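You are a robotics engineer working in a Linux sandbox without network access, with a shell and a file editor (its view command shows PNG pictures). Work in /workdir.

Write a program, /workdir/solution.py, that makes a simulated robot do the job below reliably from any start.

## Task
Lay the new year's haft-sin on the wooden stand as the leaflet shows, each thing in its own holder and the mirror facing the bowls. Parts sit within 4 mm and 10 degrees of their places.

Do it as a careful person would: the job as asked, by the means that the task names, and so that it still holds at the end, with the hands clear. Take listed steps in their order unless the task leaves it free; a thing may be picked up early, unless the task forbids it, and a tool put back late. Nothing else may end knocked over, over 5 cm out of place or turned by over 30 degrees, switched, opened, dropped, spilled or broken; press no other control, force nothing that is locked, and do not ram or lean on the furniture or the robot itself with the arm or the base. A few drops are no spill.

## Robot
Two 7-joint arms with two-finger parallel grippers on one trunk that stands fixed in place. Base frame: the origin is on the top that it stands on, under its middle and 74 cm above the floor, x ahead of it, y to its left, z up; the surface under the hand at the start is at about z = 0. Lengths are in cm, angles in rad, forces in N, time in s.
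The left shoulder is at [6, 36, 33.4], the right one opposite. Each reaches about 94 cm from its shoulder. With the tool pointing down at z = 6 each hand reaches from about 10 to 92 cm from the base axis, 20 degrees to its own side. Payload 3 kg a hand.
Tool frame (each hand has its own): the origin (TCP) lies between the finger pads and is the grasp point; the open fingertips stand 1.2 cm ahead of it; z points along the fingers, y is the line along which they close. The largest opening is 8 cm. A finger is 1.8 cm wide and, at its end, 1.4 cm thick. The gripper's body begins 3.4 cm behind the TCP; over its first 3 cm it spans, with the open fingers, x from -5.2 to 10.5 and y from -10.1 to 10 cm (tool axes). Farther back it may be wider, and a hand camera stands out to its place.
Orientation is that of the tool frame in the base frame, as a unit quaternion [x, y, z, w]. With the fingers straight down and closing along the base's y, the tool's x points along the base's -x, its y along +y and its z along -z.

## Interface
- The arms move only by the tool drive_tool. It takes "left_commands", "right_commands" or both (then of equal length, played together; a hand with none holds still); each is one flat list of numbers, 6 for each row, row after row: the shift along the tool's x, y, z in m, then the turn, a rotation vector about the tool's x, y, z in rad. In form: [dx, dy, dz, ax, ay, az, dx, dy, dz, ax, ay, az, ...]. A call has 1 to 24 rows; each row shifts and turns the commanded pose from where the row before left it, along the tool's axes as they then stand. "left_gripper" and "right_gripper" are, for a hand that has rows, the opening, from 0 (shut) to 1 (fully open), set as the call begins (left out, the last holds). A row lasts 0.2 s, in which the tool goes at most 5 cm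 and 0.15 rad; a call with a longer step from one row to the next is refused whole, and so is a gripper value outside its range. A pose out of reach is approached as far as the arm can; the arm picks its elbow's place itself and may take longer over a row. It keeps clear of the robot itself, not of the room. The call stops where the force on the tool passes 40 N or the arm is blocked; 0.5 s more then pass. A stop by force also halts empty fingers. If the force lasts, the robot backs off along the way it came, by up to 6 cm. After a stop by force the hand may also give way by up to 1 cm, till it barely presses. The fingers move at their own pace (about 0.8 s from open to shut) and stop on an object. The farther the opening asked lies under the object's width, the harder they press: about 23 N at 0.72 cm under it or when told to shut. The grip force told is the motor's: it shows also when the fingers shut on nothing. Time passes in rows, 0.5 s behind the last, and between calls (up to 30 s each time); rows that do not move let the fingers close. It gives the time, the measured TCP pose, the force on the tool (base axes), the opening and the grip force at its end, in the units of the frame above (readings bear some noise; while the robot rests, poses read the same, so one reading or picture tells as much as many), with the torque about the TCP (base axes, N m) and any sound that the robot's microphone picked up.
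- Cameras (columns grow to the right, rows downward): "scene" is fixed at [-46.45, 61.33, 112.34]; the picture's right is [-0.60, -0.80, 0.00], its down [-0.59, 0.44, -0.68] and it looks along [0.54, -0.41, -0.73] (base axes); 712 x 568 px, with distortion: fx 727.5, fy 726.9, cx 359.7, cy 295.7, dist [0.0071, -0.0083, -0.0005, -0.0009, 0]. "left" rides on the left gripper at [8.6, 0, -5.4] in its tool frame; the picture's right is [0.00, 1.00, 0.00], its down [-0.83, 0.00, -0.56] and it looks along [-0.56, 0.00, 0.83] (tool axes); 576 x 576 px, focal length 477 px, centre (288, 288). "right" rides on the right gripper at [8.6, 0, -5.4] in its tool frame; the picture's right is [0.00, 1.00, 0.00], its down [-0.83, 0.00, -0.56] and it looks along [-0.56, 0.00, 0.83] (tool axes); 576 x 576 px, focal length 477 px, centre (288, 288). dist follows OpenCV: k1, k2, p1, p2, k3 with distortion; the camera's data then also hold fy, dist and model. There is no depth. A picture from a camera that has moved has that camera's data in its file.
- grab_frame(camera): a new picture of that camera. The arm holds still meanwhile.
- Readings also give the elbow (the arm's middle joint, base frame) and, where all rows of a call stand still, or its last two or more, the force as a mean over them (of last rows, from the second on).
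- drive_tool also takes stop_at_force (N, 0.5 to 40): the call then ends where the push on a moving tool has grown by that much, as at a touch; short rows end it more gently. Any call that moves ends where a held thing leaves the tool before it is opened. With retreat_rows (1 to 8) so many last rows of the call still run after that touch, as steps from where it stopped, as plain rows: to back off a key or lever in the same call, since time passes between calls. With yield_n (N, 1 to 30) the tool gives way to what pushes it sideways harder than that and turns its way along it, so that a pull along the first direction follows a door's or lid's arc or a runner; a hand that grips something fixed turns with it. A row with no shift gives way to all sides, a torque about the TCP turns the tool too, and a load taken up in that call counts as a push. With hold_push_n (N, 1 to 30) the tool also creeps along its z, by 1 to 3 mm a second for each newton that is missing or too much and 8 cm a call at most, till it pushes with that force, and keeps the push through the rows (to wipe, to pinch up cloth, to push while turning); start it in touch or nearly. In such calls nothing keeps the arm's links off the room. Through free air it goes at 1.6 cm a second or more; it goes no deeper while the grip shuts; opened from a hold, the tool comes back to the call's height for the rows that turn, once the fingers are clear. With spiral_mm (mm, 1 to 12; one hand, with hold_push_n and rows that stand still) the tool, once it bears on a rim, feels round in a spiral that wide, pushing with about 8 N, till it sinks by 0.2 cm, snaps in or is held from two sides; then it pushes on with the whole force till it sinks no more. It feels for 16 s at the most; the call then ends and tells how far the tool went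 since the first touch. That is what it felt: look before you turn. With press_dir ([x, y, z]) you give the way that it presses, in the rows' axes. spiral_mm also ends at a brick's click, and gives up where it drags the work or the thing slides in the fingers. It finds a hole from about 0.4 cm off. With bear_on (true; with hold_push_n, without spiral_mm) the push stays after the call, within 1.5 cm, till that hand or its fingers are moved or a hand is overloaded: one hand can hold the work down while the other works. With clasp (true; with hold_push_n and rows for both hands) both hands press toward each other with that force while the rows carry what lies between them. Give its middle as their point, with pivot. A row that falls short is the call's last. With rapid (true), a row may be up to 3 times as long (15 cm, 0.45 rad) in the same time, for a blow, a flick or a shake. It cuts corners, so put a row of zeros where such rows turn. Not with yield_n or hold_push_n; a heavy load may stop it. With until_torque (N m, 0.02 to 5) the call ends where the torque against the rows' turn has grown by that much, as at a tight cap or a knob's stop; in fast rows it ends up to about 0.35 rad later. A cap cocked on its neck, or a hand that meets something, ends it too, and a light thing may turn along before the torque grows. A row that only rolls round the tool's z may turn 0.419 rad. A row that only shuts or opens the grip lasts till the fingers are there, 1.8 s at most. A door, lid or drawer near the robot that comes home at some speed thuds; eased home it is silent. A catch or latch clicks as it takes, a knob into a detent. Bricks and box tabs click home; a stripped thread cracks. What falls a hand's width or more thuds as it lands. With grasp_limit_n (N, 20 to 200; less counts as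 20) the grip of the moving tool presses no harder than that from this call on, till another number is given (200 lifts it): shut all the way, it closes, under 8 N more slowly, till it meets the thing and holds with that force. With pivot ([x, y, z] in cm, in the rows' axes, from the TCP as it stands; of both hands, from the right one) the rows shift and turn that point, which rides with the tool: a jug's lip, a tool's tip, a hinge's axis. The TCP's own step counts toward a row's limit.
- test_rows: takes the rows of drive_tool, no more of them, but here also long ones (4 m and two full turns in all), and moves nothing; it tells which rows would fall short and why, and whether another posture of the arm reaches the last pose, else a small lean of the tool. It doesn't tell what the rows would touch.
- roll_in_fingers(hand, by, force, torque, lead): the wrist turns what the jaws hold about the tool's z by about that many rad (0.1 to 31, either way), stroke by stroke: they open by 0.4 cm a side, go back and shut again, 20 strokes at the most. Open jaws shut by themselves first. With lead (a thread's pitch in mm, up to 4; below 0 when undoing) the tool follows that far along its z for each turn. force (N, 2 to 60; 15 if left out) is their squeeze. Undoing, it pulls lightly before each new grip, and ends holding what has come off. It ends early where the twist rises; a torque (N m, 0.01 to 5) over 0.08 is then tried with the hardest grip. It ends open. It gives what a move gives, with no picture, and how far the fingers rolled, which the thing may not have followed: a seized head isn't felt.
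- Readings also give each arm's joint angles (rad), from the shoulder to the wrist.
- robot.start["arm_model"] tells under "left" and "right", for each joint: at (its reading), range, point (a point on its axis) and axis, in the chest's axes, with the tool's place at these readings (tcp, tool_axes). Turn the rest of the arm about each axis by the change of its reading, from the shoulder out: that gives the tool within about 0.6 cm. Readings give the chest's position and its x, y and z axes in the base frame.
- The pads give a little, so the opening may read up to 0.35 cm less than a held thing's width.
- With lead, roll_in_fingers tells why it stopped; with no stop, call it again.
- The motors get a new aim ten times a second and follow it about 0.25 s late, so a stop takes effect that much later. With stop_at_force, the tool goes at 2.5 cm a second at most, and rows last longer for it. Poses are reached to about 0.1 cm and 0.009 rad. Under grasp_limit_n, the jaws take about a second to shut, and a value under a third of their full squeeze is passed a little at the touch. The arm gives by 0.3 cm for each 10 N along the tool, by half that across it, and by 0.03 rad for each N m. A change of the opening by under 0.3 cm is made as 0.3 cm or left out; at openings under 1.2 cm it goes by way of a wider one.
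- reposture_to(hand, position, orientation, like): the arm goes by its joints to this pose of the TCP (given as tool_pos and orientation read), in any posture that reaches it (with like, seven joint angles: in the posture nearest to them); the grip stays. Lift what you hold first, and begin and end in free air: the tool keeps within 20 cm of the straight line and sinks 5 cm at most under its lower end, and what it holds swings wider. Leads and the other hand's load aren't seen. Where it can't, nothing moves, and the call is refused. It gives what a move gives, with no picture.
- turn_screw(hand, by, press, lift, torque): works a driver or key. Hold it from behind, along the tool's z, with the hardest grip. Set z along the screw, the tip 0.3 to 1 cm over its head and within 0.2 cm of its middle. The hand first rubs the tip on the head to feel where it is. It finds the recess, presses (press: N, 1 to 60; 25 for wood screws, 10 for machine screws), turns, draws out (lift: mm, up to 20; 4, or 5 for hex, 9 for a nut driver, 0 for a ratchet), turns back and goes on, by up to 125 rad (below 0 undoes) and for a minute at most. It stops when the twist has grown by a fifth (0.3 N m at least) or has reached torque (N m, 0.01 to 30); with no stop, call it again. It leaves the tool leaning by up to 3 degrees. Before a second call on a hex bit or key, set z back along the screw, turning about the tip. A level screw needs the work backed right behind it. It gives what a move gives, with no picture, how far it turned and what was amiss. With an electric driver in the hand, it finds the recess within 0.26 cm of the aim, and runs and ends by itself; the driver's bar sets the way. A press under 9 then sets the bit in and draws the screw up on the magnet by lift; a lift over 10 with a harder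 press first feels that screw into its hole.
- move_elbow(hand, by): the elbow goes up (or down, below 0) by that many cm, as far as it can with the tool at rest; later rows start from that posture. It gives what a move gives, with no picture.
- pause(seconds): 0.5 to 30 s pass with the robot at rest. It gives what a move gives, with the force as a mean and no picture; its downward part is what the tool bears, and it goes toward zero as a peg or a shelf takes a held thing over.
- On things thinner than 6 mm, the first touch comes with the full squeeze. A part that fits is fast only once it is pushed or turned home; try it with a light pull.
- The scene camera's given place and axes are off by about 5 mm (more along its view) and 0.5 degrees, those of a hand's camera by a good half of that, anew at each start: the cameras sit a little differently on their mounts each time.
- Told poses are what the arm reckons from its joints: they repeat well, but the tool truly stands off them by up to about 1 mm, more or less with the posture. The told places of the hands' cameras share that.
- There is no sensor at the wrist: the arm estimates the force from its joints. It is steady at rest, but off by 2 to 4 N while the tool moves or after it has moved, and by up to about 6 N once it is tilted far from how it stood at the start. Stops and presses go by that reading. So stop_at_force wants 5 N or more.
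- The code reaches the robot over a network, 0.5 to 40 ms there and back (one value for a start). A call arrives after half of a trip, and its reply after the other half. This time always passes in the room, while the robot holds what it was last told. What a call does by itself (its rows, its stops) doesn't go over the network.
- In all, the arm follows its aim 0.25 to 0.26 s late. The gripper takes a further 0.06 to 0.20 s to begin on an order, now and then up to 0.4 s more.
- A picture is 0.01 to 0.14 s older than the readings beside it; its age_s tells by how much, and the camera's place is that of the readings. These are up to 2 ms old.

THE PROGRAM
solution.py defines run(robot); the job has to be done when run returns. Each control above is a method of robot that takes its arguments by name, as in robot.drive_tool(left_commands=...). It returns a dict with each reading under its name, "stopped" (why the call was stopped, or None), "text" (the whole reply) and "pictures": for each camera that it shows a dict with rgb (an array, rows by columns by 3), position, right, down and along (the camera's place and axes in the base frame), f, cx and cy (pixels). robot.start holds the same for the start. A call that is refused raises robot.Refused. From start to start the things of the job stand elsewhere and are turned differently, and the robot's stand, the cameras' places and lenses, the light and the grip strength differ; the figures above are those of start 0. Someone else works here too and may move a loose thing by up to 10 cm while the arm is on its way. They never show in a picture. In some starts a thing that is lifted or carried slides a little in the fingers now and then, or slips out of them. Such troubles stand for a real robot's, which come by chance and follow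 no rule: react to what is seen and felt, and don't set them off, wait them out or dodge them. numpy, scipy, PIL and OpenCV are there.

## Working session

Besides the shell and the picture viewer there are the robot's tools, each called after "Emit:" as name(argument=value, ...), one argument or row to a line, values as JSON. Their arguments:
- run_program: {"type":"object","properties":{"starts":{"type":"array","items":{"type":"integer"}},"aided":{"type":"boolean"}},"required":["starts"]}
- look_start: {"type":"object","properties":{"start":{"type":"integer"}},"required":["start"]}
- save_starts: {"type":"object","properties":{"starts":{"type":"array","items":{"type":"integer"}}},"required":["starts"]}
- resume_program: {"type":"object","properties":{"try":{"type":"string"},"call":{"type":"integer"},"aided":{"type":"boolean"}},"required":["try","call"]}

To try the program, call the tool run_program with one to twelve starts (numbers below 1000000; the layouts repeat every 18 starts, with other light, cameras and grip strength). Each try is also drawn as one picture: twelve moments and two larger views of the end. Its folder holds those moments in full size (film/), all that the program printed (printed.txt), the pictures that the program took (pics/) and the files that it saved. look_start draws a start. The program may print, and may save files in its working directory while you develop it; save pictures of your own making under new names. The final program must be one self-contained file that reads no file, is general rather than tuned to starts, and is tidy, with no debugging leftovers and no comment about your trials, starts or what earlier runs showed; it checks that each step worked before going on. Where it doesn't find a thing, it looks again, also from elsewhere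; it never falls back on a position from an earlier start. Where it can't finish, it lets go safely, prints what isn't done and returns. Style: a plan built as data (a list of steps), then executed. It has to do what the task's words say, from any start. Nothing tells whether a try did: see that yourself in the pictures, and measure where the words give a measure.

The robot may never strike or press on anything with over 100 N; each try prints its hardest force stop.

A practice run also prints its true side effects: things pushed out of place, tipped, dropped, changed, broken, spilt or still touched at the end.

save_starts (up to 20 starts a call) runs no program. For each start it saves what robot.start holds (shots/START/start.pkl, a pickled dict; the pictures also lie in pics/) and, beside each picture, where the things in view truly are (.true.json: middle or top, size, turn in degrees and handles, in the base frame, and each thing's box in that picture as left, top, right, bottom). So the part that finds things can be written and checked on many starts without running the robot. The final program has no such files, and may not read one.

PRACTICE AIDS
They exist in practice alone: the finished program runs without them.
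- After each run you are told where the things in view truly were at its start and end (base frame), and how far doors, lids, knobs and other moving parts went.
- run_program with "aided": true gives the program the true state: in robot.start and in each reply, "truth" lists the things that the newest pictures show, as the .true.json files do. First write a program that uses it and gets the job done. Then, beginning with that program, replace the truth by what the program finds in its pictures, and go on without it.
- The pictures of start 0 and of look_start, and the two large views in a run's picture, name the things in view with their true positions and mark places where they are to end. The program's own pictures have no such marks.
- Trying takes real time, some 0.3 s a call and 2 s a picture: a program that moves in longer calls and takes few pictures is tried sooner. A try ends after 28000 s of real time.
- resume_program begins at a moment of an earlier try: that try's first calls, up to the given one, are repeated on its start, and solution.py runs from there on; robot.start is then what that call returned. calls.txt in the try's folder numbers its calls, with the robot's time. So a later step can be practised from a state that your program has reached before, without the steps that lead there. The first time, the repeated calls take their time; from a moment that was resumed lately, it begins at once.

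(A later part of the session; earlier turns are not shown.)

```bash
cd /workdir/dev && cat p4_find.py p5_route.py
```

```text
# ------------------------------------------------------------------------------ finding things

FOUND = 0.4                        # the least quality of a sighting that counts


def likely_frames(views, masks, kind, count):
    """The places on the table where the kind's colours match best."""
    shares = {}
    for colour, points in kind.marks.items():
        for z in np.unique(points[:, 2]):
            hits = 0
            for view, mask in zip(views, masks):
                known = mask * view.telling(colour)
                hits = hits + view.laid_flat(np.dstack([view.colour(colour) * known, known]), z)
            shares[colour, z] = (hits[..., 0] + 0.03) / (hits[..., 1] + 0.1)
    headings = [0.0] if kind.round else np.arange(-180, 180, 5) * DEG
    scores = np.ones((len(headings), *MAP_CELLS), np.float32)
    for score, yaw in zip(scores, headings):
        for colour, points in kind.marks.items():
            cells = np.rint(moved(pose(turn=(0, 0, yaw)), points)[:, :2] / CELL).astype(int)
            share = sum(np.roll(shares[colour, z], -cell, (0, 1)) for cell, z in zip(cells, points[:, 2]))
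            score *= (share / len(points)) ** (1 / len(kind.marks))
    best = scores.max(0)
    standing_out = cv2.GaussianBlur(best, (0, 0), 1) - 0.6 * cv2.GaussianBlur(best, (0, 0), 4 / CELL)
    frames = []
    for _ in range(count):
        row, column = np.unravel_index(np.argmax(standing_out), MAP_CELLS)
        if standing_out[row, column] < 0.15:
            break
        place = (MAP_CORNER[0] + row * CELL, MAP_CORNER[1] + column * CELL, 0)
        frames.append(pose(place, (0, 0, headings[np.argmax(scores[:, row, column])])))
        cv2.circle(standing_out, (int(column), int(row)), int(3 / CELL), 0, -1)
    return frames


def resemblance(views, masks, kind, frames):
    """For each frame, how well the skin lies on its colours and those end with it; 0.5 if it is hidden."""
    hits, total = 0, 1e-3
    for view, mask in zip(views, masks):
        for colour, (points, normals) in kind.skin.items():
            patches = cv2.morphologyEx(view.colour(colour), cv2.MORPH_CLOSE, np.ones((5, 5)))
            facing = view.facing(frames, points, normals)
            for places, counted, sign in (points, facing > 0.2, 1), (points + 0.5 * normals, abs(facing) < 0.2, -1):
                votes = sample((patches - 0.5) * mask, view.project(moved(frames, places)))
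                hits, total = hits + sign * (votes * counted).sum(-1), total + counted.sum(-1)
    return 0.5 + hits / total


def likeness(view, thing):
    """How well the thing's marks bear it out, or its skin if it is seen from the side: 0 to 1."""
    kind, shares = thing.kind, []
    if kind.skin and (lies(thing.frame) or view.frame[2, 3] < thing.middle[2] + 10):
        return min(1.0, 1.4 * resemblance([view], [view.mask()], kind, thing.frame))
    for colour, points in kind.marks.items():
        pixels = view.project(moved(thing.frame, points))
        known = sample(view.mask() * view.telling(colour), pixels) > 0.99
        if known.mean() < 0.3:
            return 0.0
        shares.append(min(1.0, 1.2 * sample(view.colour(colour), pixels)[known].mean()))
    rough = np.abs(np.diff(sample(view.brightness, pixels)[known])).mean()
    unlike = max(0.0, kind.rough[0] - rough, rough - kind.rough[1])
    return np.prod(shares) ** (1 / len(shares)) / (1 + (unlike / 0.04) ** 2)


def measured(views, thing, things, spread, pivot=None):
    """The thing as its outline in the views places it."""
    masks = [view.mask_for(thing, things) for view in views]
    fit = fit_outline(views, masks, thing.kind, thing.frame, spread, pivot)
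    seen = replace(thing, frame=fit.frame, agreed=fit.agreed)
    seen.quality = (max(likeness(view, seen) for view in views)
                    * min(1.0, fit.agreed / thing.kind.crisp) * min(1.0, fit.seen / 0.35))
    return seen


def remeasured(views, thing, things, across):
    """The thing where it rests, if it is no farther than this from where it was thought to be."""
    if lies(thing.frame):
        return measured(views, thing, things, (across, across, 0, 0, 0.03, 0.1), axial(thing))
    swaying = {"mirror": (0, 0.07, 0.05), "candle": (0.02, 0.02, 0)}.get(thing.name, (0, 0, 0))
    return measured(views, thing, things, (across, across, 0, *swaying))


def axial(thing):
    """A level frame in the middle of a thing, with x the way that it is tilted."""
    return pose(thing.middle, azimuth(thing.frame) * UP)


def contained(view, thing):
    """One if the thing's colour ends at its outline, down to zero if it goes on all round."""
    if not thing.kind.round or len(thing.kind.marks) > 1:
        return 1.0
    points, normals = view.outline(thing.frame, [thing.kind.hull])
    outside = view.project(moved(thing.frame, points)) + 3 * normals
    return np.clip(1.1 - 2 * sample(view.colour(*thing.kind.marks), outside).mean(), 0, 1)


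def stem_direction(views, apple):
    """The way from an apple's middle to the thin dark line of its stem, and how clearly that shows."""
    ways = directions(4000)
    darkness, count = 0, 0.5
    for view in views:
        size = 2 * int(0.3 * view.focal / view.depth(apple.middle)) + 1
        lines = cv2.morphologyEx(view.log[..., 0], cv2.MORPH_BLACKHAT, np.ones((size, size))) * view.mask()
        along = sample(lines, view.project(apple.middle + np.linspace(2.2, 2.8, 5)[:, None, None] * ways))
        facing = ways @ unit(view.frame[:3, 3] - apple.middle) > 0.1
        darkness, count = darkness + facing * np.sqrt(along).mean(0), count + facing
    return ways[np.argmax(darkness / count)], np.max(darkness / count)


def shows_back(views, mirror):
    """Whether the mirror's dark back shows where its glass should be."""
    points = moved(mirror.frame, grid([0], np.linspace(-3, 3, 5), [5, 7, 9, 11]))
    return sum((sample(view.colour("plum") * view.mask(), view.project(points)).mean() > 0.7)
               * unit(points.mean(0) - view.frame[:3, 3]) @ mirror.frame[:3, 0] for view in views) > 0.25


def faced(views, thing):
    """The thing's frame, turned where its outline can't tell: by a mirror's back or an apple's stem."""
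    if thing.name == "mirror" and shows_back(views, thing):
        return thing.frame @ pose(turn=np.pi * UP)
    if thing.name == "apple":
        way, clearness = stem_direction(views, thing)
        turn = turn_onto(thing.frame[:3, 2], way if clearness > 0.27 else np.array([0.01, 0, -1]))
        if np.linalg.norm(turn) > 11 * DEG:
            return nudged(thing.frame, pose(thing.middle), np.r_[0, 0, 0, turn])
    return thing.frame


def grounded(frame, things):
    """The frame, lifted onto what is there to stand on."""
    floors = [thing.kind.floor for thing in things
              if thing.solids()[0].distance(np.array([*frame[:2, 3], 0.3])) < 0]
    return shifted(frame, max(floors, default=0.0) * UP)


def hiding(views, things):
    """Masks for the views that leave out these things."""
    return [view.mask([moved(thing.frame, thing.kind.hull) for thing in things]) for view in views]


def sightings(views, name, things):
    """Upright things of this kind that the views may show."""
    kind = KINDS[name]
    deceiving = [thing for thing in things if thing.name in ("leaflet", "mirror") and kind.round]
    found = []
    frames = likely_frames(views, hiding(views, deceiving), kind, kind.count + 3 + 5 * (name == "garlic"))
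    if name == "stand":
        frames += [frame @ pose(turn=np.pi * UP) for frame in frames[:1]]
    for frame in frames:
        guess = Thing(name, grounded(frame, things) if kind.grip else frame)
        if name == "mirror":
            guess.frame = guess.frame @ pose(turn=np.pi * UP * (frame[0, 0] < 0))
            guess.frame = faced(views, guess)
        spread = (1, 1, 0, 0, 0, 0) if kind.round else (1.2, 1.2, 0, 0, 0, 4 * DEG)
        for view in sorted(views, key=lambda view: -likeness(view, guess))[:3]:
            if likeness(view, guess):
                seen = measured([view], guess, things, spread)
                seen.quality *= contained(view, seen) * view.shows(seen) ** 2 if kind.grip else 1
                found.append(seen)
    return found


def find(views, names, things):
    """The best sightings of these kinds, no two in the same place nor in one that is taken."""
    found = []
    seen = [thing for name in names if views for thing in sightings(views, name, things)]
    for thing in sorted(seen, key=lambda thing: -thing.quality):
        rivals = [other for other in things + found if (other.kind.grip > 0) == (thing.kind.grip > 0)]
        if (thing.quality > FOUND and sum(other.name == thing.name for other in rivals) < thing.kind.count
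                and all(np.linalg.norm((other.place - thing.place)[:2]) > 3 for other in rivals)):
            found.append(thing)
    return found


def glimpses(views, name, things):
    """Poses, turned every way, that lay the skin of a thing of this kind on its colours in the views."""
    kind, found = KINDS[name], []
    if not kind.skin or not views:
        return find(views, [name], things)
    masks = hiding(views, [thing for thing in things if not thing.kind.floor])
    blob = replace(kind, marks={next(iter(kind.skin)): disc(1.5, 2.5)})
    middles = [spot[:3, 3] + 2.5 * UP for spot in likely_frames(views, masks, blob, 2)]
    upright = sorted(likely_frames(views, masks, kind, 8), key=lambda spot: -resemblance(views, masks, kind, spot))
    middles += [spot[:3, 3] + kind.middle + UP for spot in upright[:2]]
    for i, middle in enumerate(middles):
        if any(np.linalg.norm(middle - other) < 2.5 for other in middles[:i]):
            continue
        frames = np.array([pose(middle, turn_onto(UP, way)) @ pose(-kind.middle) for way in directions(60)])
        for size, chances in zip(np.geomspace(2, 0.2, 12), np.split(CHANCE[:240], 12)):
            steps = [pose(kind.middle + chance[:3], (0.02 if kind.stout else 0.3) * chance[3:]) @ pose(-kind.middle)
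                     for chance in size * np.vstack([CHANCE[0], chances])]
            trials = frames[:, None] @ np.array(steps)
            scores = resemblance(views, masks, kind, trials)
            frames = trials[np.arange(len(frames)), scores.argmax(1)]
        found += [Thing(name, frame, score) for frame, score in zip(frames, scores.max(1))]
    found.sort(key=lambda thing: -thing.quality)
    return [thing for thing in found if thing.quality > max(0.58, found[0].quality - 0.15)]


def find_anyhow(views, name, things):
    """The best sighting of a thing of this kind, upright or fallen, in several views; or None."""
    def refined(guess, size):
        return measured(views, guess, things, size * np.repeat([0.2, 0.08], 3), axial(guess))

    def worth(seen):
        agreed = np.mean([measured([view], seen, things, (0.1, 0.1, 0.1, 0, 0, 0)).agreed for view in views])
        colours = resemblance(views, masks, seen.kind, seen.frame) if seen.kind.skin else 0.0
        return agreed + colours + 0.3 * min(0.0, 0.1 + moved(seen.frame, seen.kind.hull)[:, 2].min())

    masks = hiding(views, [thing for thing in things if not thing.kind.floor])
    rough = sorted((refined(guess, 2.5) for guess in glimpses(views, name, things)), key=lambda seen: seen.agreed)
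    found = [refined(refined(guess, 2.0), 1.0) for guess in rough[-10:]]
    found += [remeasured(views, guess, things, 0.4) for guess in find(views, [name], things)]
    best = max((seen for seen in found if seen.quality > FOUND), key=worth, default=None)
    if not best:
        return None
    best.frame = faced(views, best)
    best = refined(best, 0.5)
    if not lies(best.frame):
        upright = replace(best, frame=pose(best.place, heading(best.frame) * UP))
        upright = measured(views, upright, things, (0.3, 0.3, 0.3, 0, 0, 0))
        best = upright if upright.agreed > best.agreed - 0.1 else best
    floor = grounded(shifted(best.frame, -best.place[2] * UP), things)
    if not lies(floor) and abs(floor[2, 3] - best.place[2]) < 0.45:
        best.frame = floor
    return best


# ------------------------------------------------------------------------------ planning a transfer

TRAVEL_HEIGHT = 30.0               # of the empty hand, over everything on the table
ENTRY = 6.0                        # the last stretch to a grasp goes along the fingers
PLAY, TIGHT_PLAY = 1.5, 0.9        # how much wider than a thing the jaws open: upright, fallen
HAND_ROOM, LINK_ROOM, CARRY_ROOM = 0.35, 1.0, 1.8      # the least clearances
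CARRY_HEIGHT = 6.0                 # the least for a load, so that it passes over a stray bowl
CARRY_STEPS = 10
LEAN_COST = 4.0                    # for each rad of lean
ALL_YAWS = np.arange(-180, 180, 4) * DEG
TIGHT_ROOM = 0.12                  # the hand's least clearance at a fallen thing
RIGHTING_LEANS = np.arange(-76, 45, 5) * DEG           # at which a fallen thing may be taken up
TABLE_LEANS = (-56 * DEG, 36 * DEG)                    # between which it may be set on the table


@dataclass
class Hold:
    """One way to have a thing in the fingers."""
    cost: float
    yaws: tuple                    # those that the hand may have at the thing, and at its goal
    leans: tuple                   # likewise; a change stands a fallen thing up
    grip: float                    # the height on the thing at which the jaws take it
    gap: float                     # their opening before and after
    lift: float = 0.0              # how far the TCP stays over that point
    room: float = HAND_ROOM

    def tool(self, thing, yaw):
        """The tool's pose at the thing, with the jaws square to a mirror or a fallen candle."""
        if not thing.kind.stout and (lies(thing.frame) or not thing.kind.round):
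            square = azimuth(thing.frame) if thing.kind.round else heading(thing.frame) + np.pi / 2
            yaw += wrapped(2 * (square - yaw)) / 2
        point = thing.place + self.grip * thing.frame[:3, 2] + self.lift * UP
        return backed(tool_pose([*point, yaw, self.leans[0]]), thing.kind.short)

    def held(self, thing, tool):
        """The thing's frame in the tool's, once the jaws have centred it and set it square."""
        held = np.linalg.inv(tool) @ thing.frame
        grip = held[:3, 3] + self.grip * held[:3, 2]
        held = pose(turn=turn_onto(held[:3, 2], held[:3, 2] * (1, 0, 1))) @ held
        return shifted(held, grip * (1, 0, 1) - held[:3, 3] - self.grip * held[:3, 2])


@dataclass
class Route:
    """How one arm takes a thing from where it stands to its goal."""
    arm: Arm
    hold: Hold
    joints: np.ndarray             # the posture over the thing
    carry: np.ndarray              # stances from over the thing to over the goal
    release: np.ndarray            # the tool's pose at the goal
    path: np.ndarray               # all the tool's poses, from over the thing to clear of the goal
    cost: float


def backed(tool, by):
    return shifted(tool, -by * tool[..., :3, 2])


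def at_height(tool, z):
    return shifted(tool, np.multiply.outer(z - tool[..., 2, 3], UP))


def way_out(tool):
    """Poses (..., n, 4, 4) that take an open hand from a grasp to the travel height."""
    entry = backed(tool, ENTRY)
    heights = np.linspace(entry[..., 2, 3], TRAVEL_HEIGHT, 4)
    return np.stack([backed(tool, ENTRY / 2), *[at_height(entry, z) for z in heights]], -3)


def skyline(solids):
    """For each cell of the table's map, the height that keeps clear of the solids."""
    rows, columns = (corner + CELL * np.arange(count) for corner, count in zip(MAP_CORNER, MAP_CELLS))
    heights = np.full(MAP_CELLS, CARRY_HEIGHT)
    for solid in solids:
        centre, size = solid.frame[:3, 3], np.linalg.norm(solid.span) + solid.grown + CARRY_ROOM
        near = np.ix_(np.abs(rows - centre[0]) < size, np.abs(columns - centre[1]) < size)
        top = centre[2] + np.abs(solid.frame[2, :3]) @ solid.span + solid.grown
        if 0 < top and 2 * centre[2] - top < TRAVEL_HEIGHT:
            over = solid.distance(grid(rows[near[0]], columns[near[1]], centre[2:])) < CARRY_ROOM
            heights[near] = np.maximum(heights[near], (top + CARRY_ROOM) * over.reshape(heights[near].shape))
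    return heights


def carries(arm, starts, ends, load, heights):
    """The lowest level ways between stances, round the arm's foot or nearer to it."""
    foot = complex(*arm.chain.shoulder[:2])
    first, last = (stances[:, 0] + 1j * stances[:, 1] - foot for stances in (starts, ends))
    part = np.linspace(0, 1, 3 * CARRY_STEPS + 1)[:, None]
    straight = first + part * (last - first)
    arc = (abs(first) + part * (abs(last) - abs(first))) * np.exp(
        1j * (np.angle(first) + part * (np.angle(last) - np.angle(first))))
    ways = []
    for bulge in (arc, straight, straight * (1 - part * (1 - part))):
        way = np.swapaxes(starts + part[..., None] * (ends - starts), 0, 1)
        way[..., 0], way[..., 1], way[..., 2] = (bulge.T + foot).real, (bulge.T + foot).imag, 0
        points = moved(tool_pose(way), load)
        cells = np.clip(np.rint((points[..., :2] - MAP_CORNER) / CELL).astype(int), 0, np.array(MAP_CELLS) - 1)
        needed = (heights[cells[..., 0], cells[..., 1]] - points[..., 2]).max((1, 2))
        way[..., 2] = np.maximum(needed, np.maximum(starts[:, 2], ends[:, 2]) + 3)[:, None]
        ways.append(way[:, ::3])
    ways = np.array(ways)
    return ways[np.argmin(ways[:, :, 0, 2] + np.arange(3)[:, None], 0), np.arange(len(starts))]


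def squeeze(room, least, ample):
    """What it costs to have only this much room: nothing if it is ample, endless under the least."""
    return np.where(room < least, np.inf, 3 * np.clip((ample - room) / (ample - least), 0, 1) ** 2)


def crowding(own, world):
    """What an arm's tight room costs; the robot guards its own parts, so there it may be tried."""
    return squeeze(own, -1.0, 5) + 6 * np.maximum(0, LINK_ROOM - own) + squeeze(world, LINK_ROOM, 5)


def hand_room(tools, gap, solids):
    """The room that the open hand has at these poses and on its way to them."""
    return np.min([clearance(moved(backed(tools, by), hand_points(gap)), solids)
                   for by in np.linspace(0, ENTRY, 3)], 0)


def roomy_stances(hold, end, point, anchor, solids):
    """Stances at one end of a route that put the tool's anchor at a point, and what their tightness costs.

    The best yaw of each sector is kept; right at the robot's trunk, where few will do, all are.
    """
    stances = np.array([(0, 0, 0, yaw, hold.leans[end]) for yaw in hold.yaws[end]])
    stances[:, :3] = point - tool_pose(stances)[:, :3, :3] @ anchor
    room = hand_room(tool_pose(stances), hold.gap, solids)
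    sectors = np.array_split(np.arange(len(stances)), min(18 if point[0] > 10 else 90, len(stances)))
    best = [sector[np.argmax(room[sector])] for sector in sectors if room[sector].max() > hold.room]
    return stances[best], squeeze(room[best], hold.room, 1.6)


def footholds(arm, tools, solids):
    """Postures that reach these poses and can rise from them: the pose's index, the joints on the way up, the cost."""
    index, q = arm.chain.postures(tools)
    rising, rises = arm.chain.follow(q, way_out(tools[index]))
    rising = np.concatenate([q[:, None], rising], 1)
    costs = (2 * arm.chain.strain(rising) + crowding(*arm.chain.room(rising, *solids))).max(1, initial=0)
    good = rises & (costs < np.inf)
    return index[good], rising[good], costs[good]


def routes_with(arm, hold, picks, places, load, solids, heights):
    """The routes that one arm has between roomy stances."""
    ends = []
    for stances, tightness in (picks, places):
        index, rising, costs = footholds(arm, tool_pose(stances), solids)
        if not len(index):
            return []
        ends.append((stances[index], rising, costs + tightness[index]))
    (picks, pick_q, pick_cost), (places, place_q, place_cost) = ends
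    costs = hold.cost + pick_cost[:, None] + place_cost + 0.3 * np.abs(pick_q[:, None, 0] - place_q[:, 0]).sum(2)
    order = np.argsort(costs, None)
    for batch in range(0, min(len(order), 240), 40):
        i, j = np.tile(np.unravel_index(order[batch:batch + 40], costs.shape), 2)
        starts, ends = picks[i], places[j]
        turn = wrapped(ends[:, 3] - starts[:, 3])
        ends[:, 3] = starts[:, 3] + turn - 2 * np.pi * np.sign(turn) * (np.arange(len(i)) >= len(i) / 2)
        carry = carries(arm, starts, ends, load, heights)
        grasp, release = tool_pose(starts)[:, None], tool_pose(ends)[:, None]
        onward = np.concatenate([tool_pose(carry), release, way_out(release[:, 0])], 1)
        q, arrives = arm.chain.follow(pick_q[i, 0], onward)
        good = np.flatnonzero(arrives & (carry[:, 0, 2] < TRAVEL_HEIGHT + 5))
        totals = (costs[i, j][good] + 0.15 * carry[good, 0, 2] + 2 * arm.chain.strain(q[good]).max(1)
                  + crowding(*arm.chain.room(q[good], *solids)).max(1))
        path = np.concatenate([way_out(grasp[:, 0])[:, -4::-1], grasp, onward[:, :-3], onward[:, -1:]], 1)
        found = [Route(arm, hold, pick_q[i[k], -1], carry[k], release[k, 0], path[k], total)
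                 for k, total in zip(good, totals) if total < np.inf]
        if found:
            return found
    return []


def lean_cost(lean):
    return LEAN_COST * (abs(lean) + max(lean, 0))


def upright_holds(thing, goal):
    """The ways to hold a thing that stands."""
    kind = thing.kind
    sides = [(ALL_YAWS, ALL_YAWS)] if kind.round else [
        [[heading(frame) + half] for frame in (thing.frame, goal)] for half in (np.pi / 2, -np.pi / 2)]
    return [Hold(lean_cost((lean - kind.leans[0]) * DEG), yaws, (lean * DEG,) * 2, kind.grip, kind.width + PLAY)
            for lean in kind.leans for yaws in sides]


def fallen_holds(thing, goal, solids):
    """The ways to hold a fallen thing and to turn it as its goal is; on the table, as near as may be."""
    kind, axis, found = thing.kind, thing.frame[:3, 2], []
    for yaw in azimuth(thing.frame) + np.arange(0, 360, 12 if kind.stout else 180) * DEG:
        along, across = pose(turn=-yaw * UP)[:2, :3] @ axis
        turn = np.arctan2(along, axis[2]) - np.sign(along) * tilt(goal)
        yaws = [yaw], [azimuth(goal) + np.pi * (along < 0)] if lies(goal) else ALL_YAWS
        for lean, grip in product(RIGHTING_LEANS, kind.grips) if abs(across) < 0.22 else ():
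            wanted = wrapped(lean + turn)
            last = np.clip(wanted, *TABLE_LEANS) if on_table(goal) else wanted
            askew = abs(wanted - last)
            cost = (lean_cost(lean) + lean_cost(last)) / 2 + 8 * abs(across) + 12 * askew + 5 * (askew > 10 * DEG)
            hold = Hold(cost, yaws, (lean, last), grip, kind.width + TIGHT_PLAY, room=TIGHT_ROOM)
            lifts = np.arange(0, 0.8, 0.1)
            tools = shifted(np.tile(hold.tool(thing, yaw), (len(lifts), 1, 1)), lifts[:, None] * UP)
            room = hand_room(tools, hold.gap, solids)
            fits = ((room > TIGHT_ROOM) & (kind.short + lifts * np.cos(lean) < 0.9)
                    & (clearance(moved(tools, HAND_BODY), thing.solids()) > 0))
            if fits.any() and -95 * DEG < last < 60 * DEG:
                best = np.argmin(np.where(fits, 2 * lifts + squeeze(room, TIGHT_ROOM, 0.5), np.inf))
                found.append(replace(hold, cost=cost + 2 * lifts[best], lift=lifts[best]))
    return found


def on_table(goal):
    return goal[2, 3] < 1.2


def toppled(thing):
    """Whether a stout thing lies so far over that it has to be stood on the table first."""
    return thing.kind.stout and tilt(thing.frame) > 35 * DEG


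def plan_routes(arms, thing, goal, things):
    """The ways to bring the thing to the goal, the best first."""
    kind, routes, served = thing.kind, [], 0
    low = [TABLE] + [solid for other in things if other is not thing for solid in other.solids()]
    standing = WALL + MAST + low
    if clearance(moved(goal, kind.hull), [solid for other in things if other.kind.grip and other is not thing
                                          for solid in other.solids()]) < 0:
        return []
    heights = skyline(standing + [replace(solid, grown=-1.5) for arm in arms for solid in arm.chain.foot])
    solids = {arm: (MAST + idle.chain.solids(PARKED), WALL, low) for arm, idle in zip(arms, arms[::-1])}
    if lies(thing.frame):
        holds = fallen_holds(thing, goal, standing)
        tools = np.array([hold.tool(thing, hold.yaws[0][0]) for hold in holds]).reshape(-1, 4, 4)
        holds = [holds[i] for i in {i for arm in arms for i in footholds(arm, tools, solids[arm])[0]}]
    else:
        thing = replace(thing, frame=pose(thing.place, heading(thing.frame) * UP))
        holds = upright_holds(thing, goal)
    for hold in sorted(holds, key=lambda hold: hold.cost):
        if served == 8 or any(route.cost < 5 + hold.cost for route in routes):
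            break
        grasp = hold.tool(thing, hold.yaws[0][0])
        held, release = hold.held(thing, grasp), tool_pose([0, 0, 0, 0, hold.leans[1]])
        under = np.r_[(release @ held)[:2, 3], moved(release @ held, kind.hull)[:, 2].min()]
        picks = roomy_stances(hold, 0, thing.place, (thing.place - grasp[:3, 3]) @ grasp[:3, :3], standing)
        places = roomy_stances(hold, 1, goal[:3, 3] * (1, 1, not on_table(goal)), under @ release[:3, :3], standing)
        load = np.vstack([hand_points(kind.width)[::2], *[solid.at(held).filling() for solid in kind.solids]])
        found = [route for arm in arms if len(picks[0]) and len(places[0])
                 for route in routes_with(arm, hold, picks, places, load, solids[arm], heights)]
        routes, served = routes + found, served + bool(found)
    return sorted(routes, key=lambda route: route.cost)


def varied(routes, count=6):
    """The best routes of which no two are alike."""
    chosen = []
    for route in routes:
        if all(route.arm is not other.arm or np.abs(route.joints - other.joints).max() > 0.6
               or abs(route.carry[-1, 3] - other.carry[-1, 3]) > 0.8 for other in chosen):
            chosen.append(route)
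    return chosen[:count]


def free_spots(arms, thing, things):
    """Poses for the thing on the table with room all round, those handy for both arms first."""
    spots = grid(np.arange(12, 64, 3), np.arange(-57, 58, 3), [0])
    solids = WALL + MAST + [solid for arm in arms for solid in arm.chain.foot]
    solids += [solid for other in things if other is not thing for solid in other.solids()]
    room = clearance(spots[:, None] + 1.5 * UP, solids, enough=12.0)
    reach = np.array([np.linalg.norm(spots[:, :2] - arm.chain.shoulder[:2], axis=1) for arm in arms])
    chosen = []
    for i in np.argsort(np.square((reach - 48) / 12).sum(0) - room):
        if room[i] > 5 and all(np.linalg.norm(spots[i] - spot) > 9 for spot in [thing.place, *chosen]):
            chosen.append(spots[i])
    if thing.kind.stout:
        return [pose(spot) for spot in chosen[:8]]
    flat = pose(thing.kind.width / 2 * UP, (0, np.pi / 2, 0)) @ pose(-thing.kind.middle)
    return [pose(spot, turn * DEG * UP) @ flat for spot in chosen[:4] for turn in range(0, 360, 60)]


def detours(arms, thing, goal, things):
    """Moves, of the thing or of one in its way, that bring it nearer to a route to the goal."""
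    def can_go_on(thing, things):
        goals = free_spots(arms, thing, things)[:2] if toppled(thing) else [goal]
        return any(plan_routes(arms, thing, one, things) for one in goals)

    def remoteness(other):
        apart = min(np.linalg.norm(other.middle - place) for place in (thing.middle, goal[:3, 3]))
        return apart + 15 * bool(other.holder)

    movers = [other for other in things if other.kind.stout or other.kind.grip and lies(other.frame)]
    for mover in sorted(movers, key=remoteness)[:5]:
        without, misses = [other for other in things if other is not mover], 0
        for spot in free_spots(arms, mover, things) if mover is thing or can_go_on(thing, without) else ():
            after = replace(mover, frame=spot)
            if misses < 4 and (mover is thing and toppled(thing)
                               or can_go_on(after if mover is thing else thing, [*without, after])):
                if plan_routes(arms, mover, spot, things):
                    yield mover, spot
                misses += 1
```

```bash
cd /workdir/dev && cat p6_scene.py p7_job.py
```

```text
# ------------------------------------------------------------------------------ looking about

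# Views of the table, for the left hand and mirrored for the right: target, distance, yaw, lean.
SURVEY = [((50, 16, 0), 58, 0, -15), ((18, 18, 0), 55, 0, -45), ((18, 56, 0), 55, 40, -35),
          ((50, 52, 0), 58, 10, -15)]
STAND_VIEWS = [(70, -22), (0, -5), (-90, -15), (-160, -28)]
SEARCH_SPOTS = grid([8, 28, 48, 66], np.linspace(-66, 66, 7), [0])
UNSEEN = {"leaflet": box((45, 80), (-90, 90), (0, 27)),       # where these may be till they are found
          "mirror": box((-5, 80), (-90, 90), (0, 18))}
MOVABLE = [name for name, kind in KINDS.items() if kind.grip]
FINDING_ORDER = [["stand"], ["leaflet"], ["rack"], ["egg rest"], ["mirror"], MOVABLE]


@dataclass
class Outlook:
    """A posture to look from."""
    cost: float
    along: np.ndarray              # the way that the camera looks
    joints: np.ndarray


class Scene:
    """What is known of the table, and the looks of the empty hands that keep it up to date."""

    def __init__(self, robot):
        readings = dict(robot.start)
        self.arms = [Arm(robot, readings, side) for side in ("left", "right")]
        self.things, self.last_seen = [], {}

    def named(self, name):
        return next((thing for thing in self.things if thing.name == name), None)

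    def missing(self, names):
        return [name for name in names
                if sum(thing.name == name for thing in self.things) < KINDS[name].count]

    def lose(self, thing, place):
        self.things.remove(thing)
        self.last_seen[thing.name] = np.array([*place[:2], 2.0])

    def other(self, arm):
        return self.arms[arm is self.arms[0]]

    def room_along(self, arm, postures):
        """The room that the arm has in these postures: to the robot, and to everything else."""
        idle = self.other(arm)
        standing = [solid for thing in self.things for solid in thing.solids()]
        standing += [solid for name, solid in UNSEEN.items() if not self.named(name)]
        return arm.chain.room(postures, MAST + idle.chain.solids(idle.joints), [TABLE, *WALL, *standing])

    def travel(self, arm, q):
        """Take the empty hand to a posture, over everything on the table; tells whether it could."""
        def cost(way):
            own, world = self.room_along(arm, way)
            slack = max(0.0, LINK_ROOM + 0.5 - min(world[0], world[-1]))
            return crowding(np.maximum(own, -1), world + slack).max() + 0.01 * len(way)

        if arm.tool[2, 3] < TRAVEL_HEIGHT - 1:
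            arm.drive([at_height(arm.tool, TRAVEL_HEIGHT)])
        if arm.gap < OPEN - 0.2:
            arm.set_gap(OPEN)
        tried = []
        while np.abs(arm.joints - q).max() > 0.03:
            ways = joint_ways(arm.joints, q)
            costs = [np.inf if i in tried else cost(way) for i, way in enumerate(ways)]
            tried.append(np.argmin(costs))
            if min(costs) == np.inf:
                return False
            if arm.swing(ways[tried[-1]]):
                break
        return True

    def take_over(self, arm):
        """Get the other arm out of this one's way."""
        self.travel(self.other(arm), PARKED)

    def ease(self, arm, postures):
        """What it costs to look from these postures; endless where there is too little room."""
        own, world = self.room_along(arm, postures)
        return 2 * arm.chain.strain(postures) + crowding(own - 1.5, world - 1.0)

    def look_from(self, arm, target, distance, yaw, lean):
        """A list with the view from there, or an empty one if the arm can't get there."""
        self.take_over(arm)
        postures = arm.chain.postures(viewpoint(target, distance, yaw * arm.sign * DEG, lean * DEG)[None])[1]
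        for q in postures:
            if self.ease(arm, q[None])[0] < np.inf and self.travel(arm, q):
                return [picture(arm)]
        return []

    def outlooks(self, arm, target, distances, leans, screens=()):
        """Postures with a free sight of the target, the easiest first."""
        screens = [*screens, *MAST, *[solid for one in self.arms for solid in one.chain.foot]]
        screens += [solid for thing in self.things for solid in thing.solids()
                    if not thing.kind.floor and np.linalg.norm((thing.middle - target)[:2]) > 2]
        sides = grid(distances, np.arange(-180, 180, 15) * DEG, np.array(leans) * DEG)
        tools = np.array([viewpoint(target, *side) for side in sides])
        index, postures = arm.chain.postures(tools)
        if not len(index):
            return []
        sights = np.linspace(target, moved(tools[index], CAMERA_AT[None])[:, 0], 30, axis=1)[:, 2:]
        costs = self.ease(arm, postures) + 0.1 * sides[index, 0] + 2 * squeeze(clearance(sights, screens), 0.5, 3)
        return [Outlook(costs[i], tools[index[i], :3, :3] @ CAMERA_ALONG, postures[i])
                for i in np.argsort(costs) if costs[i] < np.inf]

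    def views_from(self, arm, outlooks, count, apart, views=()):
        """These views and more, up to the count, from the first outlooks that are this angle apart."""
        views = list(views)
        for outlook in outlooks:
            if (len(views) < count and all(outlook.along @ view.frame[:3, 2] < np.cos(apart) for view in views)
                    and self.travel(arm, outlook.joints)):
                views.append(picture(arm))
        return views

    def look_round(self, target, count, distances=(38, 48)):
        """Up to this many views of a place, from sides that are well apart."""
        views = []
        for arm in sorted(self.arms, key=lambda arm: abs(np.linalg.norm(target - arm.chain.shoulder) - 50)):
            if len(views) < count:
                self.take_over(arm)
                views = self.views_from(arm, self.outlooks(arm, target, distances, (0, -15)), count, 30 * DEG, views)
        return views

    def take_stock(self, names, views):
        """Enter what the views show of these kinds, and look for the rest where they show least."""
        def enter(views):
            for group in FINDING_ORDER:
                self.things += find(views, self.missing(name for name in group if name in names), self.things)

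        def coverage(spot):
            return sum(view.shows(Thing("apple", pose(spot)), self.things) > 0.9 for view in views)

        enter(views)
        for spot in sorted(SEARCH_SPOTS, key=coverage) if self.missing(names) else ():
            enter(self.look_round(spot, 2))
            if not self.missing(names):
                return

    def survey(self):
        """Find the stand, set the cameras right by its holders, and find everything round it."""
        for arm in self.arms:
            back = shifted(arm.tool, (min(0, 58 - arm.tool[0, 3]), 0, 2))
            arm.drive([back, at_height(back, 40)])
        for arm in sorted(self.arms, key=lambda arm: -arm.sign * arm.tool[1, 3]):
            self.travel(arm, PARKED)
        views = [view for arm in self.arms for target, *rest in SURVEY
                 for view in self.look_from(arm, np.array(target) * (1, arm.sign, 1), *rest)]
        self.take_stock(["stand"], views)
        stand = self.named("stand")
        if not stand:
            raise DeadEnd("the stand was not found")
        top = stand.place + STAND_TOP * UP
        for arm in self.arms[::-1]:
            close = [view for side in STAND_VIEWS for view in self.look_from(arm, top, 42, *side)]
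            fit = calibrate(close, stand) if len(close) > 1 else None
            if not fit or fit.agreed < 0.6:
                raise DeadEnd("the stand's holders could not be made out")
            stand.frame = arm.stand = fit.frame
            views += close
        self.take_stock(KINDS, views)

    def search(self, name):
        """Look for a thing, upright or fallen: where it was last seen, then all over the table."""
        near = self.last_seen.get(name, self.named("stand").place)
        for spot in [near, *sorted(SEARCH_SPOTS, key=lambda spot: np.linalg.norm(spot - near))]:
            for glimpsed in glimpses(self.look_round(spot, 2), name, self.things)[:1]:
                views = self.look_round(glimpsed.middle, 3, (30, 38, 48))
                seen = find_anyhow(views, name, self.things)
                if seen:
                    self.things.append(seen)
                    for view in views:
                        self.refresh(view, but=seen)
                    return
        raise DeadEnd(f"the {name} was not found")

    def find_lost(self):
        while self.missing(MOVABLE):
            self.search(self.missing(MOVABLE)[0])

    def refresh(self, view, but=None):
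        """Bring the loose things up to date with a view; gives those that it should show but doesn't."""
        unsure = [thing for thing in self.things if thing.kind.grip and not thing.holder and thing is not but]
        gone = []
        for thing in unsure[:]:
            if view.shows(thing, self.things) > 0.7 and view.depth(thing.middle) < 65:
                seen = remeasured([view], thing, self.things, 0.5)
                if seen.quality > FOUND:
                    thing.frame = seen.frame
                    unsure.remove(thing)
                else:
                    gone.append(thing)
        sure = [thing for thing in self.things if thing not in unsure]
        for seen in find([view], {thing.name for thing in unsure}, sure):
            thing = min((thing for thing in unsure if thing.name == seen.name),
                        key=lambda thing: np.linalg.norm(thing.place - seen.place))
            if (not lies(thing.frame) and np.linalg.norm(thing.place - seen.place) < 13
                    and (thing in gone or seen.quality > 0.8 and view.depth(seen.middle) < 65)):
                thing.frame = seen.frame
                gone = [other for other in gone if other is not thing]
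        return gone

    def review_stand(self, count):
        """Look whether the stand is still in its place, and follow it if not; gives the views."""
        stand = self.named("stand")
        views = self.look_round(stand.place + STAND_TOP * UP, count)
        guesses = [stand, *find(views, ["stand"], [])] if views else []
        seen = max((measured(views, guess, self.things, (0.5, 0.5, 0, 0, 0, DEG)) for guess in guesses),
                   key=lambda seen: seen.agreed, default=stand)
        shift = seen.frame @ np.linalg.inv(stand.frame)
        if seen.quality > FOUND and np.linalg.norm(seen.place - stand.place) + 20 * abs(heading(shift)) > 0.4:
            for thing in [stand, *[thing for thing in self.things if thing.holder]]:
                thing.frame = shift @ thing.frame
            for arm in self.arms:
                arm.stand = shift @ arm.stand
        return views

    def stand_shift(self, view, near):
        """The move that takes the stand, round a pose on it, to where the view shows it."""
        stand = self.named("stand")
        seen = measured([view], replace(stand, frame=view.arm.stand), self.things,
                        (0.15, 0.15, 0.08, 0, 0, 0.2 * DEG), near)
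        return seen.frame @ np.linalg.inv(stand.frame)


def picture(arm):
    """A view from the arm's camera, once the arm has come to rest."""
    arm.call("pause", seconds=0.5)
    return View(arm, arm.robot.grab_frame(camera=arm.side)["pictures"][arm.side])


# ------------------------------------------------------------------------------ doing the job

HOVER = 2.5                        # of a foot over its holder, where both are measured
TOUCH = 6.0                        # N
SEAT_TRIES = [(0, 0), (0, 0), (1, 0), (-1, 0), (0, 1), (0, -1), (2, 0), (-2, 0)]     # across and along the jaws
ATTEMPTS = 10                      # for each step of the plan
IN_PLACE = (0.3, 0.37)             # how far a laid thing may be off: at first, and once it was laid anew
UPRIGHT = 8 * DEG


class Job(Scene):
    """Takes the things to their holders."""

    def __init__(self, robot):
        super().__init__(robot)
        self.attempts, self.layings = Counter(), Counter()

    def goal(self, holder):
        return self.named("stand").frame @ pose((HOLDERS[holder].x, HOLDERS[holder].y, STAND_TOP))

    def undone(self):
        return [step for step in PLAN if all(thing.holder != step["holder"] for thing in self.things)]

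    def line_up(self, thing, goal):
        """Bring a hand over the thing, in a posture from which it can reach the goal; gives its route."""
        for _ in range(4):
            planned = [other.middle for other in self.things]
            for route in varied(plan_routes(self.arms, thing, goal, self.things)):
                self.take_over(route.arm)
                if self.travel(route.arm, route.joints) and route.arm.can_follow(route.path):
                    break
            else:
                return None
            if thing in self.refresh(picture(route.arm)):
                self.lose(thing, thing.middle)
                raise Trouble(f"the {thing.name} is not where it was seen")
            if all(np.linalg.norm(other.middle - was) < 1 for other, was in zip(self.things, planned)):
                return route
        raise Trouble(f"the things round the {thing.name} keep moving")

    def pick(self, route, thing):
        """Grasp the thing; gives its frame in the tool's."""
        arm, hold, yaw = route.arm, route.hold, route.carry[0, 3]
        entry = backed(hold.tool(thing, yaw), ENTRY)
        arm.move([at_height(entry, TRAVEL_HEIGHT), entry], gap=hold.gap)
        seen = remeasured([picture(arm)], thing, self.things, 0.4)
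        if seen.quality < FOUND:
            self.lose(thing, thing.middle)
            raise Trouble(f"the {thing.name} is not under the hand")
        thing.frame, thing.holder = seen.frame, None
        grasp = hold.tool(thing, yaw)
        arm.move([backed(grasp, ENTRY - 1)])
        if not arm.drive([grasp], stop_at_force=10):
            arm.set_gap(0)
        if not grips(arm, thing):
            self.lose(thing, thing.middle)
            let_go(arm, hold)
            raise Trouble(f"the fingers did not get hold of the {thing.name}")
        return hold.held(thing, arm.tool)

    def watch(self, arm, thing, count):
        """Up to this many views of what the hand holds, by the other hand: best from low and along the jaws."""
        watcher = self.other(arm)
        screens = [ball(point, 0.5) for point in moved(arm.tool, HAND_BODY)]
        screens += [ball(*one) for one in zip(arm.chain.balls(arm.joints[None])[1][0], LINK_RADII)]
        outlooks = self.outlooks(watcher, thing.place + 1.5 * UP, (24, 30, 38, 46), (0, 10, 20, 30), screens)
        outlooks.sort(key=lambda one: one.cost - 14 * (one.along @ arm.tool[:3, 1]) ** 2)
        return self.views_from(watcher, outlooks, count, apart=28 * DEG)

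    def sight_in_hand(self, arm, thing, held, goal, watched):
        """Measure the held thing against the stand; gives its frame in the tool's, and the goal.

        It takes views from two sides to follow a thing that has slid far in the fingers.
        """
        thing.frame = arm.tool @ held
        views = self.watch(arm, thing, watched) if watched else []
        check_grip(arm, thing)
        own = picture(arm)
        tool, shift = own.tool, self.stand_shift(own, goal)
        for view in views:
            view.screens += [part for part in (*own.screens, moved(tool, HAND_BODY))
                             if view.depth(part).min() < view.depth(tool[:3, 3])]
            view.told = shift @ np.linalg.inv(self.stand_shift(view, goal)) @ view.told
        thing.frame = tool @ held
        spreads = [thing.kind.slide, np.multiply(thing.kind.slide, (4, 1.5, 4, 2, 4, 2))]
        fits = [measured([own, *views], thing, self.things, spread, level(tool)) for spread in spreads[:1 + bool(views)]]
        thing.frame = fits[-1].frame if fits[-1].agreed > fits[0].agreed + 0.04 else fits[0].frame
        return np.linalg.inv(tool) @ thing.frame, shift @ goal

    def setting(self, route, thing, held, goal):
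        """The tool pose, turned as little as may be, that sets what it holds at the goal.

        Where that is tight the hand goes round the thing, or leaves a stout one askew to settle by itself.
        """
        arm, kind, carried = route.arm, thing.kind, route.arm.tool @ held
        turn = turn_onto(carried[:3, 2], goal[:3, 2]) if kind.round else carried[:3, :3] @ turn_between(carried, goal)
        ways = [(yaw, share) for yaw in (np.arange(-24, 25, 4) * DEG if kind.round else [0])
                for share in ((1, 0.5, 0) if kind.stout else [1])]
        tools = np.array([pose(turn=yaw * UP) @ pose(turn=share * turn) @ arm.tool for yaw, share in ways])
        tools = shifted(tools, goal[:3, 3] - (tools @ held)[:, :3, 3])
        solids = [TABLE] + [solid for other in self.things if other is not thing for solid in other.solids()]
        postures, reached = arm.chain.follow(np.tile(arm.joints, (len(tools), 1)), tools[:, None])
        links = arm.chain.room(postures[:, 0], [], WALL, solids)[1]
        costs = (squeeze(hand_room(tools, route.hold.gap, solids), 0, 0.8) + squeeze(links, 0, 2) + 9 * ~reached
                 + [4 * abs(yaw) + 25 * (1 - share) * np.linalg.norm(turn) for yaw, share in ways])
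        if costs.min() == np.inf:
            raise Trouble(f"the hand has no room to set the {thing.name} down as it holds it")
        return tools[np.argmin(costs)]

    def seat(self, route, thing, grasped, holder):
        """Lower the thing into the holder, and feel that it stands on the bottom.

        A squat thing that catches on the rim a second time is left to slide in by itself.
        """
        arm, kind, rim = route.arm, thing.kind, HOLDERS[holder].top - STAND_TOP
        held, seen = grasped, self.goal(holder)
        for tried, aside in enumerate(SEAT_TRIES):
            arm.move([shifted(self.setting(route, thing, held, seen), (rim + HOVER) * UP)], stride=2.0)
            held, seen = self.sight_in_hand(arm, thing, grasped, self.goal(holder), min(kind.watched + tried, 2))
            aim = shifted(seen, kind.leeway * level(arm.tool)[:3, :2] @ aside)
            arm.move([shifted(self.setting(route, thing, held, aim), (rim + HOVER - 0.5) * UP)], stride=0.8)
            seated = shifted(arm.tool, aim[:3, 3] - (arm.tool @ held)[:3, 3])
            touched = arm.drive([shifted(seated, (rim + 0.5) * UP), shifted(seated, -UP)],
                                stride=(0.45, 0.2), stop_at_force=TOUCH)
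            check_grip(arm, thing)
            thing.frame = arm.tool @ held
            enough = rim + 0.4 if kind.squat and tried else np.clip(0.55 * rim, 0.45, 0.8)
            if touched and thing.place[2] - seen[2, 3] < enough:
                return
            arm.move([shifted(arm.tool, UP)])
        raise Trouble(f"the {thing.name} does not go down into its place")

    def bring(self, route, thing, holder=None):
        """Take the thing into the holder, or else to the table; after trouble put it back, if it is still held."""
        arm, way = route.arm, tool_pose(route.carry)
        held = self.pick(route, thing)
        grasp, origin = arm.tool, thing.frame
        try:
            arm.move([at_height(grasp, way[0, 2, 3])], stride=1.5)
            check_grip(arm, thing)
            arm.move(way, stride=3.0, swing=0.1)
            check_grip(arm, thing)
            if holder:
                self.seat(route, thing, held, holder)
            else:
                set_down(arm, [], route.release)
                check_grip(arm, thing)
                thing.frame = route.release @ held
        except Trouble:
            arm.call("pause", seconds=1)
            self.take_over(arm)
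            if grips(arm, thing):
                nearest = np.argmin(np.linalg.norm(way[:, :2, 3] - arm.tool[:2, 3], axis=1))
                set_down(arm, [at_height(arm.tool, way[nearest, 2, 3]), *way[nearest::-1]], grasp)
                thing.frame = origin
                let_go(arm, route.hold)
            else:
                self.lose(thing, arm.tool[:3, 3])
            raise
        self.take_over(arm)
        if lies(origin) and not holder:
            self.lose(thing, thing.middle)
        let_go(arm, route.hold)

    def sits(self, thing, holder, views, spread):
        """Whether the views, each set right by the stand, show the thing in the holder."""
        if not views:
            return False
        goal = self.goal(holder)
        for view in views:
            view.told = np.linalg.inv(self.stand_shift(view, goal)) @ view.told
        seen = measured(views, thing, self.things, spread, pose(thing.middle))
        thing.frame, thing.quality = faced(views, seen), seen.quality
        off = thing.middle - replace(thing, frame=goal).middle
        return (thing.quality > FOUND and max(np.hypot(*off[:2]), abs(off[2])) < IN_PLACE[self.layings[holder] > 1]
                and np.linalg.norm(turn_between(goal, thing.frame)) < UPRIGHT)

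    def check(self, thing, holder, views):
        """Whether the thing sits in the holder; where the views leave a doubt, look round it."""
        thing.frame = self.goal(holder)
        laid = (self.sits(thing, holder, views, (0.3, 0.3, 0, 0.03, 0.03, 0)) and thing.quality > 0.8
                or self.sits(thing, holder, self.look_round(thing.middle, 3), (0.6, 0.6, 0.5, 0.12, 0.12, 0)))
        thing.holder = holder if laid else None
        return laid

    def make_way(self, thing, goal):
        """Set the thing, or one that stands in its way, down where that frees a route to the goal."""
        for mover, spot in islice(detours(self.arms, thing, goal, self.things), 4):
            route = self.line_up(mover, spot)
            if route:
                return self.bring(route, mover)
        self.lose(thing, thing.middle)
        raise Trouble(f"no arm can bring the {thing.name} to its place")

    def attempt(self, name, holder):
        """Try once to get a thing of this kind into the holder, or to clear the way for that."""
        self.find_lost()
        goal = self.goal(holder)
        thing = min((thing for thing in self.things if thing.name == name and not thing.holder),
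                    key=lambda thing: np.linalg.norm(thing.place - goal[:3, 3]) - 1e3 * lies(thing.frame))
        if np.linalg.norm(thing.place - goal[:3, 3]) < IN_PLACE[1] and tilt(thing.frame) < UPRIGHT:
            found = thing.frame
            if self.check(thing, holder, []):
                return
            thing.frame = found
        route = None if toppled(thing) else self.line_up(thing, goal)
        if not route:
            return self.make_way(thing, goal)
        self.bring(route, thing, holder)
        self.layings[holder] += 1
        if not self.check(thing, holder, [picture(route.arm)]):
            self.lose(thing, goal[:3, 3])

    def inspect(self):
        """Look over the whole stand, and strike out what no longer sits in its holder."""
        views = self.review_stand(4)
        self.find_lost()
        for thing in [thing for thing in self.things if thing.holder]:
            if not self.check(thing, thing.holder, [view for view in views if view.shows(thing, self.things) > 0.5]):
                self.lose(thing, thing.middle)

    def execute(self):
        """Work through the plan, always at the first step that isn't done; inspect after trouble and at the end."""
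        while self.undone():
            step = self.undone()[0]
            self.attempts[step["holder"]] += 1
            if self.attempts[step["holder"]] > ATTEMPTS:
                raise DeadEnd(f"the {step['thing']} does not come to sit in the {step['holder']}")
            try:
                self.attempt(step["thing"], step["holder"])
            except Trouble:
                self.inspect()
            else:
                if not self.undone():
                    self.inspect()


def level(tool):
    """A level frame at the TCP, with y along the jaws."""
    return pose(tool[:3, 3], np.arctan2(-tool[0, 1], tool[1, 1]) * UP)


def grips(arm, thing):
    return 0.6 * thing.kind.width < arm.gap < thing.kind.width + 0.4


def check_grip(arm, thing):
    if not grips(arm, thing):
        raise Trouble(f"the {thing.name} is no longer in the fingers")


def set_down(arm, way, tool):
    """Take the hand along a way to just over a pose, and lower it till what it holds touches."""
    arm.drive([*way, shifted(tool, 3 * UP)], stride=2.0, swing=0.1)
    arm.drive([at_height(arm.tool, tool[2, 3] - 1)], stride=0.2, stop_at_force=TOUCH)


def let_go(arm, hold):
    """Open the fingers a little, so that the thing settles between them, then wide, and draw them back."""
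    arm.set_gap(arm.gap + 0.47)
    arm.set_gap(hold.gap)
    arm.move([backed(arm.tool, ENTRY)], stride=1.0)


def run(robot):
    job = Job(robot)
    try:
        job.survey()
        job.execute()
    except (Trouble, DeadEnd) as reason:
        print(f"Stopped: {reason}.")
    for arm in job.arms:
        job.travel(arm, PARKED)
    for step in job.undone():
        print(f"Not done: step {step['step']}, the {step['thing']} into the {step['holder']}.")
```

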